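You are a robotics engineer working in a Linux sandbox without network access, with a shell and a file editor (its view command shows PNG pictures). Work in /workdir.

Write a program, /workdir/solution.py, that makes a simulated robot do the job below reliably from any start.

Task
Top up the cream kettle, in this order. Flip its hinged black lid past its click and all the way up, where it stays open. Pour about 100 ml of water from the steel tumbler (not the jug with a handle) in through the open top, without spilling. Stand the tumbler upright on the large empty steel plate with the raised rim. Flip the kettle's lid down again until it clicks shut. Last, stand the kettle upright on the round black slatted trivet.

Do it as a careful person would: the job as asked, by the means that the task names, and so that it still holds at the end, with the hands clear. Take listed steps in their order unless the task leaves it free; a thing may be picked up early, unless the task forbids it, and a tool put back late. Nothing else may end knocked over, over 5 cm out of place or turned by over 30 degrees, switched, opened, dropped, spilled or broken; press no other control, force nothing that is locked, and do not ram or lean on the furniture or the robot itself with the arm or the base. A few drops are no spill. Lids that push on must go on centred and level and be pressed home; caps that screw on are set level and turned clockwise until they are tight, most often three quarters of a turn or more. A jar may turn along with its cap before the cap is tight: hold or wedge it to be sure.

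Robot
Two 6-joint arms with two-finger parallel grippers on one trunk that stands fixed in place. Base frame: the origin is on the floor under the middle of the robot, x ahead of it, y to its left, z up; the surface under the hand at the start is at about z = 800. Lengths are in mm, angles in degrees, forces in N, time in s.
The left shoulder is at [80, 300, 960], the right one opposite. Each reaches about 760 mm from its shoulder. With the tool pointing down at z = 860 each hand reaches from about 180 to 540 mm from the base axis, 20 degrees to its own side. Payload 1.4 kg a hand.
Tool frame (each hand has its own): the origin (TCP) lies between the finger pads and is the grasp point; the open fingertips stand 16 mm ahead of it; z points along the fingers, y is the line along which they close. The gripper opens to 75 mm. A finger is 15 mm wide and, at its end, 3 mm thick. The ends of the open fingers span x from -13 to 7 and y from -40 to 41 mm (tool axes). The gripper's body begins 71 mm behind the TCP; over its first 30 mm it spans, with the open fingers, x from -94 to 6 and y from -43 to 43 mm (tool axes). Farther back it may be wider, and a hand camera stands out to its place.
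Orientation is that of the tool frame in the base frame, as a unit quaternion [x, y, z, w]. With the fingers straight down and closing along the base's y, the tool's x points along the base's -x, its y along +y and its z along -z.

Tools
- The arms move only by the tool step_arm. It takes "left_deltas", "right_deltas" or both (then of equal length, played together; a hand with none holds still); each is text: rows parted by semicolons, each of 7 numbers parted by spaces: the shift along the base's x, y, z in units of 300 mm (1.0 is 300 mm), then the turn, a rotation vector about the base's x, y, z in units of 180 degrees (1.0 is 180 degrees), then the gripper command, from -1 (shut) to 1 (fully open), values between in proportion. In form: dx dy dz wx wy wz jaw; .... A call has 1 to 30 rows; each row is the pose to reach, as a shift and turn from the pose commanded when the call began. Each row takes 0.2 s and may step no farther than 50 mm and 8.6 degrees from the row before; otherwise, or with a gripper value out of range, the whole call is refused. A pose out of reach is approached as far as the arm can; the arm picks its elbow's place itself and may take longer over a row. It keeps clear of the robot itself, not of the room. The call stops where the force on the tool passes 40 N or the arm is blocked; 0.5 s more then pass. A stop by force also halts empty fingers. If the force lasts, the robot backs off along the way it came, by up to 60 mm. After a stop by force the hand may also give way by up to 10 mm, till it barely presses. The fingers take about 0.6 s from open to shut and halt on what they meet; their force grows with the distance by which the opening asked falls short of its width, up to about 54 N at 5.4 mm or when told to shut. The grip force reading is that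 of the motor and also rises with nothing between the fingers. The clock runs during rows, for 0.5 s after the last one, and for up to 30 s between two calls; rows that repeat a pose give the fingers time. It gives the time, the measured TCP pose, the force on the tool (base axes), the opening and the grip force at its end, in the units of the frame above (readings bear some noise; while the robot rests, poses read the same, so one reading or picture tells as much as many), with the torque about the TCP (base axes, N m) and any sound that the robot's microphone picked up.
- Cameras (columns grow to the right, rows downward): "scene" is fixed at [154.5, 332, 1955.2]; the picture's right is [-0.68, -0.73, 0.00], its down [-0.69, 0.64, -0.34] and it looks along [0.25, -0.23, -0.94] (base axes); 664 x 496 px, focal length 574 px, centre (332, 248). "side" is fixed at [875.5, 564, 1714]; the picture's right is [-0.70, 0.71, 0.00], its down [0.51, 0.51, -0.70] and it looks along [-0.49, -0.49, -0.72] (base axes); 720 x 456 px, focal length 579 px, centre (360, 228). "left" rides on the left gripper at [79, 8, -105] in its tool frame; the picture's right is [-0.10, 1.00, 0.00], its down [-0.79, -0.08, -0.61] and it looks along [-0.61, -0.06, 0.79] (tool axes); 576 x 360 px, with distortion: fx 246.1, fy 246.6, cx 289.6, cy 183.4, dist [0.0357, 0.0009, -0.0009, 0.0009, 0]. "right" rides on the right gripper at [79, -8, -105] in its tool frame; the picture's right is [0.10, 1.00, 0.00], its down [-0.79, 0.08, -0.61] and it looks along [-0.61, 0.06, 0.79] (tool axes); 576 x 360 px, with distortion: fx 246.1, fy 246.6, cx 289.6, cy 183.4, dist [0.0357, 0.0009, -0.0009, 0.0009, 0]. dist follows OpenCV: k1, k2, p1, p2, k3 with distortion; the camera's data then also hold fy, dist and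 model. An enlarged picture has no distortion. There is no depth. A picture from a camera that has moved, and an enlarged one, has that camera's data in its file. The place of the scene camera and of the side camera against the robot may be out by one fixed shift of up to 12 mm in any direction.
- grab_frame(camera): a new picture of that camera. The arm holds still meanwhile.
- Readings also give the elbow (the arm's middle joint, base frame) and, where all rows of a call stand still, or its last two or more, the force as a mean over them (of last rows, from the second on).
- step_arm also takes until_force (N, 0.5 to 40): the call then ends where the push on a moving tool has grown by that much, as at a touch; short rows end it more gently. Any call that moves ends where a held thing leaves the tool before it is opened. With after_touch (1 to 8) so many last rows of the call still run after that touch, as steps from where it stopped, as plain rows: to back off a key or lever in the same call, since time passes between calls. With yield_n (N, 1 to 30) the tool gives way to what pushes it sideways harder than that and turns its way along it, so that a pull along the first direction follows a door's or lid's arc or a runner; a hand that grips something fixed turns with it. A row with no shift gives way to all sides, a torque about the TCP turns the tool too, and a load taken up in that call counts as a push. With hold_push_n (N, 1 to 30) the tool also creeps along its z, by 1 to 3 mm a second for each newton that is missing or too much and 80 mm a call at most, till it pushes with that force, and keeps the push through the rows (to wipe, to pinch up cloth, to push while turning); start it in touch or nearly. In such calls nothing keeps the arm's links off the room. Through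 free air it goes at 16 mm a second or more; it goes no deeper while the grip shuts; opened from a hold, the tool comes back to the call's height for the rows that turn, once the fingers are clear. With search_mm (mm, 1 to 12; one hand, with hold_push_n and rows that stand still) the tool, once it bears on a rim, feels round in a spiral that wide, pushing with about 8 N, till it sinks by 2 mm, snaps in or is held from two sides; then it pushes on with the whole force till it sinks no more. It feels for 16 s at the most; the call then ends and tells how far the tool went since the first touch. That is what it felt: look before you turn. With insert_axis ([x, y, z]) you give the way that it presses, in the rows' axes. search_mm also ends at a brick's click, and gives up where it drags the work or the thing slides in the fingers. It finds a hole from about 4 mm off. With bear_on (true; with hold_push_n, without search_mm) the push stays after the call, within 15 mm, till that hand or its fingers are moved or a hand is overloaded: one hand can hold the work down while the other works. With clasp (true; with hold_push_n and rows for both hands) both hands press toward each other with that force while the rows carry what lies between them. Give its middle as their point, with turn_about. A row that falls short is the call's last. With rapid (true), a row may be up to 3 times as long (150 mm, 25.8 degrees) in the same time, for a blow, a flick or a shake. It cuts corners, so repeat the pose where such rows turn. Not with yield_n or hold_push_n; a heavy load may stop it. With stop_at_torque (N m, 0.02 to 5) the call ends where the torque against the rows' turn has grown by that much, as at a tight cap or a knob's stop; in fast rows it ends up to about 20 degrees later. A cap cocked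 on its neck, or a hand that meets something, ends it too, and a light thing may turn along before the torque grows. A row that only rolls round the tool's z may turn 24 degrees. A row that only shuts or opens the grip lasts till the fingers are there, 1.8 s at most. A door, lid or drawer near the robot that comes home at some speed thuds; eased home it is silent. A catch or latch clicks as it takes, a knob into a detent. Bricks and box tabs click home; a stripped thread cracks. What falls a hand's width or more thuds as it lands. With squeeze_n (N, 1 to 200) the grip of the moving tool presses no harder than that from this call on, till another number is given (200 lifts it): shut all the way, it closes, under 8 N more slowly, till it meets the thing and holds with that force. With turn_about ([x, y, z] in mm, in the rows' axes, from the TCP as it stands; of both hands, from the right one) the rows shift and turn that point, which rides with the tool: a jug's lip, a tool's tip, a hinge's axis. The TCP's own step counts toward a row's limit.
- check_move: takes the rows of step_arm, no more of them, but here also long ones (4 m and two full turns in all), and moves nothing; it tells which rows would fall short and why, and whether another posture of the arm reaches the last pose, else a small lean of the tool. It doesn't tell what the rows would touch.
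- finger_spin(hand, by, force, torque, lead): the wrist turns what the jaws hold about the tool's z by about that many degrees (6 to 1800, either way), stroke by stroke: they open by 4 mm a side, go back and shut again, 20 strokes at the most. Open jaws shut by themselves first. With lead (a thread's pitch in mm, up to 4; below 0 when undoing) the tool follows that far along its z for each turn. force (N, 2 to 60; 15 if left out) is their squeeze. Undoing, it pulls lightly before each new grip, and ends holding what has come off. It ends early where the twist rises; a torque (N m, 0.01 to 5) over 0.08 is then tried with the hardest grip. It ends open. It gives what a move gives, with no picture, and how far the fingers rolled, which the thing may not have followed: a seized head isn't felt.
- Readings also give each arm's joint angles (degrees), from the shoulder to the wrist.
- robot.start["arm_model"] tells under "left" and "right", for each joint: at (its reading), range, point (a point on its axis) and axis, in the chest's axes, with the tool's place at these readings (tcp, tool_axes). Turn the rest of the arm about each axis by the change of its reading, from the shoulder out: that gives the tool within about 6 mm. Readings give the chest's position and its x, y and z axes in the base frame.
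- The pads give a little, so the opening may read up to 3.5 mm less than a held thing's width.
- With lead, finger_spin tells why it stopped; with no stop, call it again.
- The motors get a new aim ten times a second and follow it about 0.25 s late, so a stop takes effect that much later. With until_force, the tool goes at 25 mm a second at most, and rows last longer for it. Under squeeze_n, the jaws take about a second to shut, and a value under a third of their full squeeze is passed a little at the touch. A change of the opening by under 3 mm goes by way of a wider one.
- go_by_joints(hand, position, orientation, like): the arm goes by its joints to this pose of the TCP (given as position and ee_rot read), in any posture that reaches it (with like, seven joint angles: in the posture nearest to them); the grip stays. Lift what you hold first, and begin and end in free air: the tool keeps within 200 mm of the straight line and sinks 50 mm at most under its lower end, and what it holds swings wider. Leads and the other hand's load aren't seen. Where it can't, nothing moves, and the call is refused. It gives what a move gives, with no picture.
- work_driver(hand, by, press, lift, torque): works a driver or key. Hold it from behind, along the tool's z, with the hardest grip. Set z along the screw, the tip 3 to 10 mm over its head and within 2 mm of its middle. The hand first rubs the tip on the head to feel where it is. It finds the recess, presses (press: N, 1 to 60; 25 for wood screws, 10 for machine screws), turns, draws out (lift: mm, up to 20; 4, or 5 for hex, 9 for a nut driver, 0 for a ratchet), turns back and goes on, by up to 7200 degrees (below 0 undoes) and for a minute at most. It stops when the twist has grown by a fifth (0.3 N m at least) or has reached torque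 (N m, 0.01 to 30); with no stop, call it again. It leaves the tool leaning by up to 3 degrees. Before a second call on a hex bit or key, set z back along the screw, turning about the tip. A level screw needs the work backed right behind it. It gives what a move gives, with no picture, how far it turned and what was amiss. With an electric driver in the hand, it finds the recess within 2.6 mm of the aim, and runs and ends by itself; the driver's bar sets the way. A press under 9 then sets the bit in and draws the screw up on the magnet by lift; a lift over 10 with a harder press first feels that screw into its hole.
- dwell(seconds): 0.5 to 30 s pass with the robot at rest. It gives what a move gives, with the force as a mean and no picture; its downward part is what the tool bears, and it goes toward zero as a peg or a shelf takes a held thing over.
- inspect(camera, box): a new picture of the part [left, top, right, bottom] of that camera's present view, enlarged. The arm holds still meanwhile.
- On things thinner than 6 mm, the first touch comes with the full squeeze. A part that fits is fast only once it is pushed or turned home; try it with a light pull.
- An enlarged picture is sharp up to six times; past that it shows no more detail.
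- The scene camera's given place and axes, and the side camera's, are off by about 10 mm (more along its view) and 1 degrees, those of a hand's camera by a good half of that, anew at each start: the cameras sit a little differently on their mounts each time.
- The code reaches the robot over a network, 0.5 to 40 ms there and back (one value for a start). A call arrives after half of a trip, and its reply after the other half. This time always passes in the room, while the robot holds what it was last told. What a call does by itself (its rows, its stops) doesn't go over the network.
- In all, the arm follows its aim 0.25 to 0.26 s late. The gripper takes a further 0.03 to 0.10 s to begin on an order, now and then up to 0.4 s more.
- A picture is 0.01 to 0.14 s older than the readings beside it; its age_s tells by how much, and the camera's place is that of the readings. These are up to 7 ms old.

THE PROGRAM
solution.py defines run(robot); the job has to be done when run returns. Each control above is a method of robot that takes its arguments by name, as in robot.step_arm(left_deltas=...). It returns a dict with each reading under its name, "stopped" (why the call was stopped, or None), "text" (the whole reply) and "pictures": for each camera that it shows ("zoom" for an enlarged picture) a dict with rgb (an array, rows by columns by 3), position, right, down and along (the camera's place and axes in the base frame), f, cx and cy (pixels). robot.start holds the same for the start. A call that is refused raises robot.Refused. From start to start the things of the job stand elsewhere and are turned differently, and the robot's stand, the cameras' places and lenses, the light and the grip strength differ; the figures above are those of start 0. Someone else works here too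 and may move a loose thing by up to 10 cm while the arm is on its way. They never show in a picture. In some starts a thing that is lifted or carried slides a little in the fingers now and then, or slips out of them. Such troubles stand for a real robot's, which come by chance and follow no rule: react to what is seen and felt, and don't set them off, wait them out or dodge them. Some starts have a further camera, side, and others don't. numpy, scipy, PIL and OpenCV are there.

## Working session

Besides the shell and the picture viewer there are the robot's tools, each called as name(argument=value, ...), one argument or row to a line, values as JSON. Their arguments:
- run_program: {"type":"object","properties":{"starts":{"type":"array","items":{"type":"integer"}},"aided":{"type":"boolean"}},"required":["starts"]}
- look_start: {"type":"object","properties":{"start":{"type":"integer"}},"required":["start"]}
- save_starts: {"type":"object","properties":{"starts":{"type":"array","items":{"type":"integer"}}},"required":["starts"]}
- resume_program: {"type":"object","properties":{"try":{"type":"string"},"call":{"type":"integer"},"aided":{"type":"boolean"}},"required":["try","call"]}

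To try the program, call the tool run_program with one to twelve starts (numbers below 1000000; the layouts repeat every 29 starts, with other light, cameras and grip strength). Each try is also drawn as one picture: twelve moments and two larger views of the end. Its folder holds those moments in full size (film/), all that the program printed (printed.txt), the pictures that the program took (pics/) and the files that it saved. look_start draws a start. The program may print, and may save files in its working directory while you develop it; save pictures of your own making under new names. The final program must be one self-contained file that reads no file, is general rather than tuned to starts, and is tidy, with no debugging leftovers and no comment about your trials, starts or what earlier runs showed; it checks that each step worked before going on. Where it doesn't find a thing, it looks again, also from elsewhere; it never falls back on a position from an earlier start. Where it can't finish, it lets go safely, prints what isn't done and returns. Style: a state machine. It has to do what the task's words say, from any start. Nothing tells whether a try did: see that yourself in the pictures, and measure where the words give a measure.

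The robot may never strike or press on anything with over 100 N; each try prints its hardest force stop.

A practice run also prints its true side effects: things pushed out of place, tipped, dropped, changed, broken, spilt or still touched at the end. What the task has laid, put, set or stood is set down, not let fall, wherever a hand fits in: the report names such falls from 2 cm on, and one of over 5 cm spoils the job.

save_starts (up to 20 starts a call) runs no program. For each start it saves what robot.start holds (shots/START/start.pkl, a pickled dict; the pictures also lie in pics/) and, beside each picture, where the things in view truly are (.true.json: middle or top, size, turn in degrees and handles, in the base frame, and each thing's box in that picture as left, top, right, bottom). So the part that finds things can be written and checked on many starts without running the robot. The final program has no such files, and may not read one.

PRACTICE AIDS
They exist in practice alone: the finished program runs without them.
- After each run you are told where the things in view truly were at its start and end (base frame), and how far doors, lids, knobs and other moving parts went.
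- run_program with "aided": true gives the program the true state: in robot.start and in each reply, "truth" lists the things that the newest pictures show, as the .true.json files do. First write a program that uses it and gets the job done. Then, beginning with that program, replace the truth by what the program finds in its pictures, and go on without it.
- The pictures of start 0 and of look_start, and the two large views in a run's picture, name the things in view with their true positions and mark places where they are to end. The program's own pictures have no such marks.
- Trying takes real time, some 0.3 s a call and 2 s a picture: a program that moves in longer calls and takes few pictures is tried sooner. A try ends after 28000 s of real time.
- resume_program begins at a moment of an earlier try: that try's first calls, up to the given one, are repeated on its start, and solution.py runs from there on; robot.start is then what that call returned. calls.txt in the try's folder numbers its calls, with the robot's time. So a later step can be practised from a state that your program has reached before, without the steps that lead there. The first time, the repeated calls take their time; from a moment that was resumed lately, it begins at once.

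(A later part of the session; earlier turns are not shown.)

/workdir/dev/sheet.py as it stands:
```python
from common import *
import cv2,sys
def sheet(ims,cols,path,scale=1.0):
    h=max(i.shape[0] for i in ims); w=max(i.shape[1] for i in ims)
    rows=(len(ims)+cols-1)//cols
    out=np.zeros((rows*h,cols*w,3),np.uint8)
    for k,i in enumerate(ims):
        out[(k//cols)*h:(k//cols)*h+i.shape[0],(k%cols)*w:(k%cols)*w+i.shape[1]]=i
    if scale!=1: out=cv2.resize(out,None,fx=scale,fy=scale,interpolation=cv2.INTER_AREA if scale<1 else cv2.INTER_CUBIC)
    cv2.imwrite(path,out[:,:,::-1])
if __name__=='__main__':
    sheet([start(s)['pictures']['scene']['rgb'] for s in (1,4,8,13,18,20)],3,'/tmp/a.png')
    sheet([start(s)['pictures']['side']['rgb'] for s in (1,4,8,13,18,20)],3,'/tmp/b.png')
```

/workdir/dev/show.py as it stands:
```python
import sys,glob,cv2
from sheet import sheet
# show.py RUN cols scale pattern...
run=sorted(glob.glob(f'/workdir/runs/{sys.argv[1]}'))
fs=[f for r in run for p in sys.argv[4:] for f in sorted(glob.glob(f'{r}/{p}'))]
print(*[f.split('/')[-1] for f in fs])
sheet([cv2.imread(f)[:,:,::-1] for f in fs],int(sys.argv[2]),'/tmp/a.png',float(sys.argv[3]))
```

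```bash
cd /workdir && P(){ sed -n "/^\[$2 /,/^\[$3 /p" runs/$1/log.txt | grep -v candid| sed -E 's/ +/ /g' | cut -c1-160; echo; }; P 024_start8 189 210 | grep -v "plate\|tumbler"; P 024_start0 158 166; P 024_start1 73 82; cd dev; ./py show.py '024_start8' 2 0.7 'film/11*' 'f207*'; cp /tmp/a.png /tmp/b.png;  ./py show.py '024_start[01]' 3 0.6 'f07[56]_*' 'f161*'
```

```text
[189 332s] mv r [ 576.3 -149.1 981.1] e [-0.5 -0.8 1.6] [ 0.3 -0.3 -0.1] F [-3.3 -0.6 1.9] gap 60.0 w 
[189 332s] at kettle [503.1 -94.8 800. -43.6 0. ] TRUE [504.1 -95.9 800. -44. 0. -0. ]
[190 334s] mv r [ 575.3 -147.3 979.9] e [-1.5 0.9 0.4] [0.3 0.4 0.7] F [-1.3 -0.9 0.3] gap 24.8 w 
[190 334s] gripped kettle [503.1 -94.8 800. -43.6 0. ] TRUE [504.9 -96.8 800. -43. 0. -0. ]
[191 334s] measure kettle [504.3 -95.7 800. -42.6 0. ] lid -0.07 sup 0.85 share 0.79 TRUE [504.9 -96.8 800. -43. 0. -0. ]
[191 334s] ===== carry_kettle
[192 334s] measure trivet [ 470. -345.1 800. 174.8 0. ] lid -0.07 sup 0.91 share 0.48 TRUE [ 470. -345. 800. -5. 0.]
[192 334s] miss [ -34.2 -249.4 0. ]
[193 336s] mv r [ 575.1 -147.4 980.1] e [-1.7 0.8 0.6] [0.3 0.4 0.7] F [ 1.2 -1.3 -0.2] gap 24.8 w 0.0
[194 338s] mv r [ 575.3 -147.4 981.3] e [-0. -0.1 1.4] [ 0.1 -0.2 0. ] F [-0.5 -0.3 -4.7] gap 24.8 w 5.0
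[195 344s] mv r [ 494.5 -429. 993.6] e [-1.1 0.1 -4.3] [ 0.9 1. -0.1] F [-1.9 1.2 0.4] gap 23.2 w 3.0
[195 344s] hop kettle [ 466.2 -342.1 815.5 -79.9 1.3] TRUE [ 470.7 -345. 806. -79. 5. -0. ]
[196 344s] measure kettle [ 470.9 -349.9 818. -78. 0. ] lid 0.14 sup 0.62 share 0.91 TRUE [ 470.7 -345. 806. -79. 5. -0. ]
[198 344s] measure kettle [ 471. -350. 818. -78.3 0. ] lid 0.28 sup 0.58 share 0.93 TRUE [ 470.7 -345. 806. -79. 5. -0. ]
[199 344s] measure trivet [ 470.3 -345.5 800. 174.4 0. ] lid 0.28 sup 0.65 share 0.21 TRUE [ 470. -346. 790. -5. 5.]
[199 344s] miss [-1. 4.9 0. ]
[200 355s] mv r [ 495.1 -429.3 992.6] e [-0.5 -0.2 -5.4] [ 1.2 1.1 -0.2] F [-0.6 0.5 0. ] gap 23.2 w 3.0
[201 357s] mv r [ 495.3 -429.5 992.7] e [ 0.8 -0.5 -0.8] [ 0.1 0.1 -0.2] F [-0.8 -0.2 -1.2] gap 60.4 w 
[202 358s] mv r [ 472.7 -445.1 990.9] e [-0.5 1.6 -1.9] [-0. 0. 0.4] F [ 1.9 -1.4 -3.4] gap 60.4 w 
[203 360s] mv r [ 440.3 -472.3 994.1] e [0.4 0.1 1.4] [-0.1 -0.1 -0. ] F [ 3.7 -1.4 -2.1] gap 60.4 w 
[203 360s] let go kettle [ 471. -350. 818. -78.3 0. ] TRUE [ 472. -349.3 802. -79. 7. -0. ]
[203 360s] ===== assess
[204 366s] mv r [ 244.8 -300.8 1080. ] e [-0.2 -0.8 0. ] [-0. 0. 0.] F [ 0.2 -1.6 -2.6] gap 60.4 w 
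[205 366s] measure kettle [ 473.4 -356.8 818. -77.6 0. ] lid 0.97 sup 0.59 share 1.0 TRUE [ 472. -349.3 802. -79. 7. -0. ]
[207 366s] measure kettle [ 473.4 -357. 818. -77.5 0. ] lid 0.62 sup 0.6 share 1.0 TRUE [ 472. -349.3 802. -79. 7. -0. ]
[210 366s] measure trivet [ 470.3 -346.5 800. 178.7 0. ] lid 0.62 sup 0.53 share 0.23 TRUE [ 470. -346. 786. -5. 7.]

[158 288s] mv r [579.1 -86.7 981.1] e [-0.3 2.4 1.6] [-0.1 0.2 0.7] F [-2.5 -0.3 0.8] gap 24.7 w 0.0
[159 290s] mv r [579.1 -87.1 982.1] e [-0.1 -0.2 1.3] [-0. -0.1 0.1] F [ 3.2 -0.3 -5.3] gap 24.7 w 5.0
[160 297s] mv r [ 487.9 -366.5 994.1] e [-4.2 5.4 -4.7] [0.3 1. 1.6] F [-1.8 0.5 -4.2] gap 22.6 w 3.0
[160 297s] hop kettle [ 448.2 -286.3 814.4 -72.2 1.1] TRUE [ 447. -290.4 812. -73. 4. -0. ]
[161 297s] measure kettle [ 449.5 -295.4 818. -78.7 0. ] lid 2.75 sup 0.46 share 0.94 TRUE [ 447. -290.4 812. -73. 4. -0. ]
[163 297s] measure kettle [ 453.2 -299. 818. -66.8 0. ] lid 0.2 sup 0.47 share 0.94 TRUE [ 447. -290.8 812. -73. 4. -0. ]
[164 297s] measure kettle [617.1 107.3 800. 78.2 0. ] lid -4.65 sup 0.33 share 1.0 TRUE [ 447. -290.8 812. -73. 4. -0. ]
[165 297s] measure kettle [412.1 340. 800. 33.6 0. ] lid 8.48 sup 0.24 share 0.99 TRUE [ 447.4 -290.8 812. -73. 4. -0. ]
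[165 297s] TROUBLE the kettle does not show
[165 297s] ===== recover
[166 313s] mv r [ 487.3 -364.3 994.2] e [-4.8 7.6 -4.5] [-0.1 0.7 2.2] F [ 3.1 -0.8 -2.2] gap 22.6 w 3.0

[73 128s] measure trivet [ 579.5 -309.9 800. 90. 0. ] lid -0.02 sup 0.83 share 0.99 TRUE [ 580. -310. 800. -90. 0.]
[73 128s] work cost 60.98 turn 0 inf None
[73 128s] ===== open_lid
[73 128s] plan swing the lid right 3 margin 21 clear 22
[74 145s] mv r [ 568.7 -78.2 1075.4] e [-0.9 1. 1.6] [-0.2 0.1 0.4] F [-9.6 -5.7 -6.1] gap 74.8 w 
[75 145s] measure kettle [620.2 -82.8 800. -68.3 0. ] lid 82.06 sup 0.78 share 1.0 TRUE [620.1 -83.9 800. -68. 0. 82. ]
[76 145s] sight right kettle [-1.2 1.6 -1.9] [63.8]
[77 150s] mv r [ 571.2 -79.7 1069.5] e [ 1.6 -0.4 -4.4] [-0.3 0.3 0. ] F [3.2 1. 2.2] gap 55.9 w 
[78 152s] mv r [ 585.6 -75. 1055.1] e [-0. 1.1 2.1] [ 0.3 -0.4 0. ] F [1.8 2.6 1.8] gap 55.9 w 
[79 153s] mv r [ 597.1 -74. 1037.5] e [-2.7 -0.8 2.7] [ 0.1 0.1 -0.2] F [-5.4 -3.3 -2.8] gap 55.9 w 
[80 155s] mv r [ 612.1 -71.1 1023.1] e [2.3 0.1 1.3] [-0. -0.1 0.3] F [-10.8 -5.3 -4.8] gap 55.9 w 
[80 155s] at kettle [620.1 -82.5 800. -68.8 0. ] TRUE [620.1 -83.9 800. -68. 0. 82. ]
[81 159s] mv r [ 613.3 -70.8 1024.4] e [3.5 0.4 2.6] [ 0.1 -0.4 0.2] F [-3.7 -1. -1.5] gap 0.0 w 
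[81 159s] gripped kettle [620.1 -82.5 800. -68.8 0. ] TRUE [620.1 -83.9 800. -68. 0. 82. ]
[81 159s] TROUBLE the kettle is not between the fingers
[81 159s] ===== recover
[82 160s] mv r [ 613.3 -69.8 1024.5] e [3.5 1.4 2.7] [ 0.2 -0.4 0.4] F [-0.4 -0.2 -0.7] gap 0.0 w 

11_376s.png f207_kettle0.png
f075_sight0.png f161_kettle0.png f075_kettle0.png f076_sight0.png
```

View /tmp/b.png

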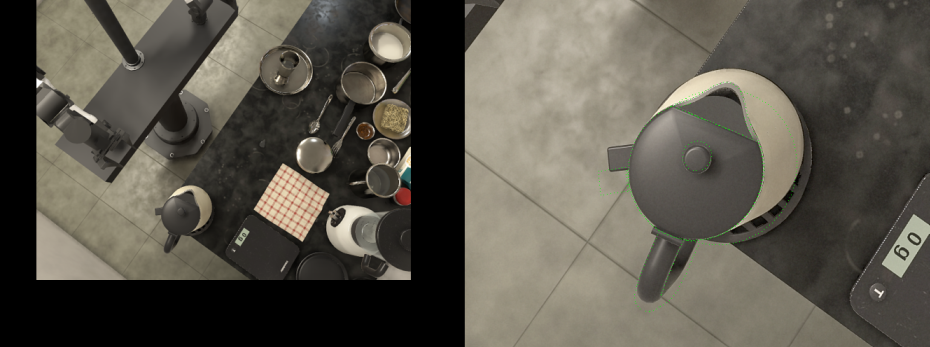

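View /tmp/a.png

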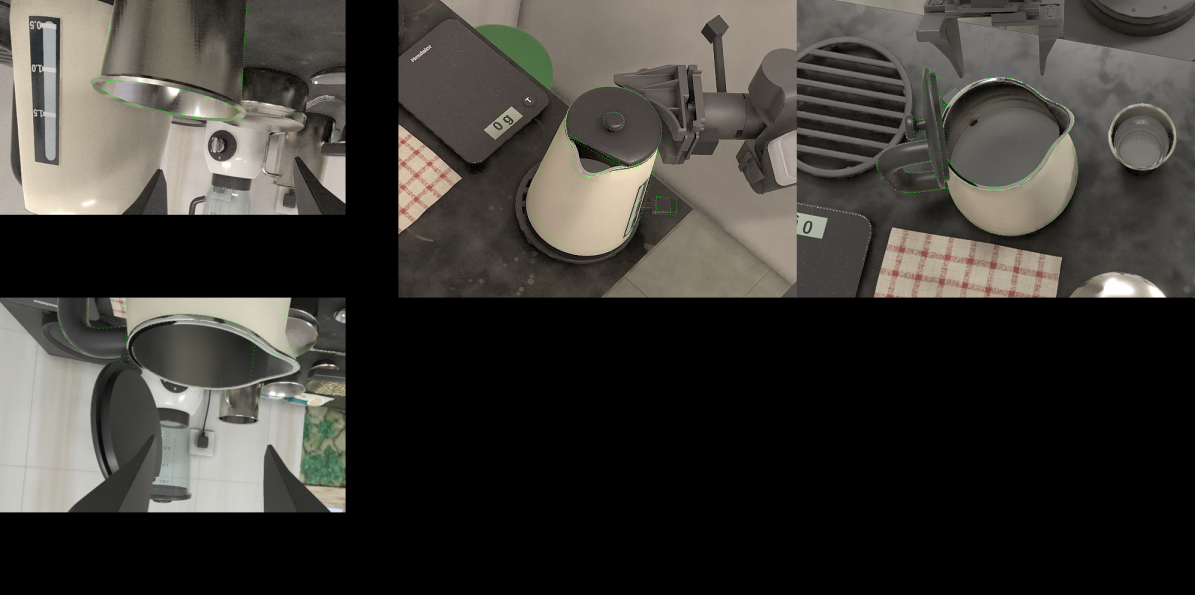

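```bash
cd /workdir; wc -l src/*; cat dev/build.sh; cat dev/lg; cat src/k_job.py
```

```text
  117 src/a_head.py
   90 src/b_mesh.py
   88 src/c_shapes.py
  203 src/d_vision.py
  213 src/e_arm.py
  106 src/f_room.py
  263 src/g_plans.py
   65 src/h_search.py
  218 src/i_eyes.py
   42 src/j_water.py
  364 src/k_job.py
 1769 total
#!/bin/bash
# build.sh          : practice build with logging
# build.sh final    : the tidy program
# build.sh FILE     : practice build with FILE's run()
cd /workdir
if [ "$1" = final ]; then cat src/*.py | grep -v '#D$' > solution.py
else cat src/*.py $1 dev/prelude.py > solution.py; fi
python3 -m py_compile solution.py && rm -rf __pycache__ && wc -l solution.py
#!/bin/bash
# lg RUN [pattern]: the log without moves
for d in /workdir/runs/$1*; do echo "## $(basename $d)"; grep -vE "   mv " $d/log.txt | grep -E "${2:-.}" | sed -E 's/ +/ /g' | cut -c1-${3:-170}; grep -A30 Traceback $d/printed.txt | tail -6; done
# ---------------------------------------------------------------- the job

class Job:
    """A state machine: each state is a method that does one step, checks it and gives the next state.

    After each step the hands are parked, and assess looks at how things stand and picks the next one.
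    """

    MOST_TROUBLES = 10
    MOST_STATES = 90

    def __init__(self, robot):
        self.robot = robot
        self.arms = [Arm(robot, name) for name in ("left", "right")]
        self.room = Room(self.arms)
        self.eyes = Eyes(robot, self.room)
        self.grasp = None       # the grasp under way
        self.turn = 0.0         # by how much the kettle is to be turned
        self.detour = None      # where the kettle is to stand for pouring, if it stands out of reach
        self.spot = None        # the pose in which the kettle is to be set down
        self.water = None       # millilitres in the tumbler before pouring
        self.pours = 0
        self.surveyed = self.calibrated = self.poured = self.latched = False

    def run(self):
        state, troubles = self.survey, 0
        for _ in range(self.MOST_STATES):
            note("=====", state.__name__)  #D
            try:
                state = state()
            except (Trouble, self.robot.Refused) as trouble:
                print(f"{state.__name__}: {trouble}")
                note("TROUBLE", trouble)  #D
                troubles += 1
                state = self.recover
            if state is None:
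                return
            if troubles > self.MOST_TROUBLES:
                break
        self.give_up()

    # ---- moves that the states share

    @property
    def pourer(self):
        return min(self.arms, key=lambda arm: length(self.room.poses["plate"].p - arm.base))

    def travel(self, arm, goal, speed=180.0):
        arm.follow(self.room.route(arm, goal), speed)

    def park(self):
        for arm in self.arms:
            if span(arm.pose, arm.park) > 60:
                self.travel(arm, arm.park)
            arm.error = arm.offsets

    def lookouts(self, arm, point):
        """Take an arm to each of some poses from which its camera sees a point."""
        for aside, pitch, roll in ((-30, 46, 45), (0, 62, 0), (22, 50, -45)):
            azimuth = bearing(point - arm.base) + aside * arm.side
            pose = Pose(point - 240 * heading(azimuth) + 260 * Z, tool(azimuth, pitch, roll * arm.side))
            if arm.margin(pose) > 3 and self.room.clearance(arm, pose) > 25:
                self.travel(arm, pose)
                yield pose

    def locate(self, name):
        """Find a thing from overhead, or failing that with the hands' cameras."""
        if self.eyes.check(name):
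            return
        for arm in self.arms:
            middle = np.array([540.0, 150.0 * arm.side, COUNTER + 110])
            found = any(self.eyes.find(name) or self.eyes.find(name, arm) for _ in self.lookouts(arm, middle))
            self.park()
            if found:
                return
        raise Trouble(f"the {name} is not found standing anywhere")

    def take(self, grasp, squeeze=200):
        """Bring the open fingers round a thing, after a close look at it, and shut them."""
        arm = grasp.arm
        note("plan", best_plan.kept[0], arm.name, round(best_plan.kept[1]), "margin", round(min(c.margin() for c in best_plan.kept[2])), "clear", round(min(c.clearance() for c in best_plan.kept[2])))  #D
        arm.jaw = 75.0
        self.travel(arm, grasp.near)
        self.eyes.confirm(grasp.name)
        self.eyes.sight(arm, grasp.name)
        arm.jaw = grasp.gap
        arm.follow([grasp.near], 50)
        self.grasp = grasp
        arm.creep(grasp.near, grasp.pose)
        arm.settle(grasp.pose, 3.0, 1)
        note_pose("at", grasp.name, self.room.poses[grasp.name])  #D
        if length(arm.pose.p - grasp.pose.p) > 8:
            raise Trouble(f"the fingers did not get round the {grasp.name}")
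        arm.set_jaw(0, squeeze)
        note_pose("gripped", grasp.name, self.room.poses[grasp.name])  #D
        self.check_hold()

    def check_hold(self):
        if not self.grasp.holds():
            raise Trouble(f"the {self.grasp.name} is not between the fingers")

    def let_go(self, like=None, ease=True):
        """Open the fingers and draw back the way that a grasp comes in."""
        grasp, arm = like or self.grasp, self.grasp.arm
        if ease:
            arm.relax()
        arm.load = None
        arm.set_jaw(grasp.gap)
        self.grasp = None
        arm.creep(arm.pose, arm.pose @ grasp.pose.inverse() @ grasp.near, (0.4, 1.0), 70)
        note_pose("let go", grasp.name, self.room.poses[grasp.name])  #D

    def set_down_tumbler(self, place):
        """Stand the tumbler on the plate, or back in its own place."""
        arm = self.grasp.arm
        foot = self.room.resting("tumbler", self.room.poses[place]).p
        _, azimuth = plan_tumbler(self.room, arm, foot)
        spot = Pose(foot, rot(azimuth * Z))

        def above(height):
            return spot.shifted(height * Z) @ arm.load.pose.inverse()

        self.travel(arm, above(45), 130)
        self.check_hold()
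        if place == "plate":
            self.eyes.confirm("plate")
        self.eyes.see_load(arm)
        arm.creep(above(45), above(4), (0.6, 1.0), 40)
        for depth in range(4, 40, 5):
            arm.follow([above(-depth)], 25, weight=0.0, touching=True)
            if arm.pose.p[2] > arm.aim.p[2]:
                break
        note_pose("set down", "tumbler", arm.pose @ arm.load.pose)  #D
        self.room.poses["tumbler"] = self.room.resting("tumbler", arm.pose @ arm.load.pose)
        self.let_go()

    def toward_carry(self, foot):
        """The state that comes next in bringing the kettle to a place."""
        cost, self.turn = best_turn(self.room, lambda room: cost_of(plan_carry, room, foot), 6)
        note("carry cost", cost, "turn", self.turn)  #D
        if cost == np.inf:
            raise OutOfReach("no way was found to carry the kettle")
        return self.turn_kettle if self.turn else self.take_kettle

    def toward_pour(self):
        """The state that comes next in getting ready to pour."""
        room, arm = self.room, self.pourer
        if room.lid > 10:
            if work_cost(room, arm) == np.inf:
                return self.shut_lid
            return self.take_tumbler if room.lid > LID_OPEN - 4 else self.open_lid
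        if self.detour is None:
            cost, self.turn = best_turn(room, lambda trial: work_cost(trial, arm), 12)
            other_cost, place = better_place(room, arm) if cost > 80 else (np.inf, None)
            note("work cost", cost, "turn", self.turn, other_cost, place)  #D
            if min(cost, other_cost) == np.inf:
                raise OutOfReach("no way was found to pour into the kettle")
            if cost <= other_cost + 70:
                return self.turn_kettle if self.turn else self.open_lid
            self.detour = place
        return self.toward_carry(self.detour)

    def kettle_goal(self):
        return self.room.poses["trivet"](TRIVET_TOP * Z) if self.detour is None else self.detour

    def undone(self):
        """The parts of the job that are still to do."""
        steps = {"pour the water into the kettle": self.poured,
                 "stand the tumbler on the plate": self.room.bears("plate", 45),
                 "shut the lid": self.latched and self.room.lid < 10,
                 "stand the kettle on the trivet": self.room.bears("trivet", 18)}
        return [step for step, done in steps.items() if not done]

    # ---- states

    def survey(self):
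        for arm in self.arms:
            if arm.mount is None:
                arm.follow([Pose((*arm.pose.p[:2], max(arm.pose.p[2], COUNTER + 195)), arm.pose.R), arm.park], 180)
        for arm in self.arms:
            self.eyes.calibrate_mount(arm)
        self.eyes.survey()
        for name in SHAPES.keys() - self.room.poses.keys():
            self.locate(name)
        self.surveyed = True
        return self.calibrate

    def calibrate(self):
        for arm in self.arms:
            sightings = []
            for _ in self.lookouts(arm, self.room.poses["kettle"].p):
                pose, support = self.eyes.camera_pose(arm, self.eyes.look(arm=arm))
                if support > self.eyes.SURE:
                    sightings.append((arm.q, pose))
            self.park()
            self.eyes.confirm("kettle")
            if not sightings:
                raise Trouble(f"the {arm.name} hand's camera does not show the things clearly")
            self.eyes.calibrate_joints(arm, sightings)
        self.calibrated = True
        return self.assess

    def assess(self):
        self.park()
        for name in SHAPES:
            self.locate(name)
        if not self.calibrated:
            return self.calibrate
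        if not self.poured:
            return self.toward_pour()
        if not self.room.bears("plate", 45):
            return self.take_tumbler
        if not self.latched or self.room.lid > 10:
            return self.shut_lid
        return self.toward_carry(self.kettle_goal()) if self.undone() else self.finish

    def turn_kettle(self):
        _, way = plan_turn(self.room, self.turn)
        self.take(way[0])
        arm = way[0].arm
        arm.follow([grasp.pose for grasp in way[1:]], 130)
        self.room.poses["kettle"] = self.room.resting("kettle", arm.pose @ way[0].pose.inverse() @ self.room.poses["kettle"])
        self.let_go()
        return self.assess

    def open_lid(self):
        _, way = plan_lid(self.room, self.room.lid if self.room.lid > 6 else 0.0, LID_SWING)
        self.take(way[0], squeeze=12)
        self.room.lid, self.latched = LID_OPEN, False
        way[0].arm.follow([grasp.pose for grasp in way[1:]], 85)
        note_pose("swung", "kettle", self.room.poses["kettle"])  #D
        self.let_go(way[-1], ease=False)
        return self.assess

    def take_tumbler(self):
        arm, foot = self.pourer, self.room.poses["tumbler"].p
        if not self.pours:
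            self.water = self.eyes.water() or self.water
        if self.water is None:
            raise Trouble("the water in the tumbler does not show")
        _, azimuth = plan_tumbler(self.room, arm, foot)
        self.take(rim_grasp(arm, rim_pinch(arm, azimuth).shifted(foot)))
        arm.load = tumbler_load(arm, 0.0)
        arm.follow([self.grasp.pose.shifted(45 * Z)], 45, weight=tumbler_weight(self.water - PORTION * self.poured))
        self.check_hold()
        self.eyes.see_load(arm)
        return self.place_tumbler if self.poured else self.pour

    def pour(self):
        arm = self.grasp.arm
        _, how = plan_pour(self.room, arm)
        note("pour", how, round(best_plan.kept[1]))  #D
        ready, last = tilt_keeping(self.water) - 10, tilt_keeping(self.water - PORTION) + 3 * self.pours

        def tilted(tilt):
            return pouring(self.room.poses["kettle"], arm.load, *how, tilt)

        self.travel(arm, tilted(ready - 6), 110)
        self.check_hold()
        self.eyes.confirm("kettle")
        self.eyes.see_load(arm)
        arm.follow([tilted(ready)], 60)
        self.pours, self.poured = self.pours + 1, True
        # A slow tilt would let the water creep down the tumbler's outside.
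        arm.follow([tilted(tilt) for tilt in np.linspace(ready, last, 5)[1:]], 130, tumbler_weight(self.water - PORTION))
        arm.read(self.robot.dwell(seconds=2))
        note_pose("tilted", "tumbler", arm.pose @ arm.load.pose, ready, last)  #D
        arm.follow([tilted(tilt) for tilt in np.linspace(last, ready - 6, 5)[1:]], 130)
        self.check_hold()
        return self.place_tumbler

    def place_tumbler(self):
        self.set_down_tumbler("plate")
        return self.check_pour

    def check_pour(self):
        self.park()
        self.locate("tumbler")
        left = self.eyes.water()
        self.poured = left is None or self.water - left > 0.75 * PORTION or self.pours > 2
        return self.assess

    def shut_lid(self):
        _, way = plan_lid(self.room, self.room.lid, 0.0)
        self.take(way[0], squeeze=12)
        arm, self.room.lid = way[0].arm, 0.0
        sounds = arm.follow([grasp.pose for grasp in way[1:]], 85)
        for depth in (10, 25, 45):
            sounds += arm.follow([way[-1].pose.shifted(-depth * Z)], 40, touching=True)
            if "click" in sounds:
                break
        note_pose("shut", "kettle", self.room.poses["kettle"], sounds)  #D
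        self.latched = "click" in sounds or arm.pose.p[2] - way[-1].pose.p[2] < 2 and self.grasp.holds()
        self.let_go(way[-1])
        return self.assess

    def take_kettle(self):
        _, (grasp, self.spot) = plan_carry(self.room, self.kettle_goal())
        self.take(grasp)
        self.eyes.check("kettle")
        grasp.arm.load = kettle_load(grasp.arm.pose.inverse() @ self.room.poses["kettle"], 0.0)
        return self.carry_kettle

    def carry_kettle(self):
        """The arm sags so far under the kettle that it cannot pause in the air, so each carry is one move."""
        arm, room = self.grasp.arm, self.room
        grip = arm.load.pose.inverse()
        for hop in range(3):
            if not self.eyes.check("trivet"):
                raise Trouble("the trivet does not show")
            miss = (self.kettle_goal() - room.poses["kettle"].p) * (1, 1, 0)
            note("miss", miss)  #D
            if length(miss) < (10 if self.detour is None else 20):
                break
            here = arm.pose @ arm.load.pose
            there = Pose((*(here.p + miss)[:2], self.kettle_goal()[2]), self.spot.R)
            if arm.margin(raised(there) @ grip) < 2:
                raise OutOfReach("the trivet is out of reach with this grip")
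            arm.relax()
            arm.follow([arm.aim], weight=5.0, touching=True)
            arm.send(arm.leg([raised(room.resting("kettle", here)) @ grip], 8, KETTLE_WEIGHT)
                     + arm.leg([raised(there) @ grip], min(int(length(miss) / 20) + 4, 11), KETTLE_WEIGHT)
                     + arm.leg([there @ grip], 11, 3.0))
            room.poses["kettle"] = room.resting("kettle", Pose(self.kettle_goal(), (arm.pose @ arm.load.pose).R))
            note_pose("hop", "kettle", arm.pose @ arm.load.pose)  #D
            self.check_hold()
            if not self.eyes.check("kettle"):
                raise Trouble("the kettle does not show")
        self.detour = None
        self.let_go()
        return self.assess

    def recover(self):
        """After a trouble: go on with the tumbler if it is still held, else free the hand."""
        grasp = self.grasp
        if grasp and grasp.name == "tumbler" and grasp.arm.load and grasp.holds():
            for name in ("kettle", "plate"):
                self.eyes.check(name)
            if self.poured:
                return self.place_tumbler
            if self.room.lid > LID_OPEN - 10 and cost_of(plan_pour, self.room, grasp.arm) < 100:
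                return self.pour
            self.set_down_tumbler("tumbler")
        elif grasp:
            self.let_go()
        return self.assess if self.surveyed else self.survey

    def finish(self):
        print("The kettle is topped up and stands on the trivet; the tumbler stands on the plate.")

    def give_up(self):
        try:
            if self.grasp and self.grasp.name == "tumbler" and self.grasp.arm.load and self.grasp.holds():
                self.set_down_tumbler("tumbler")
            elif self.grasp:
                self.let_go()
            self.park()
        except (Trouble, self.robot.Refused) as trouble:
            print(f"give_up: {trouble}")
        print("Not done:", "; ".join(self.undone()))


def run(robot):
    Job(robot).run()
```

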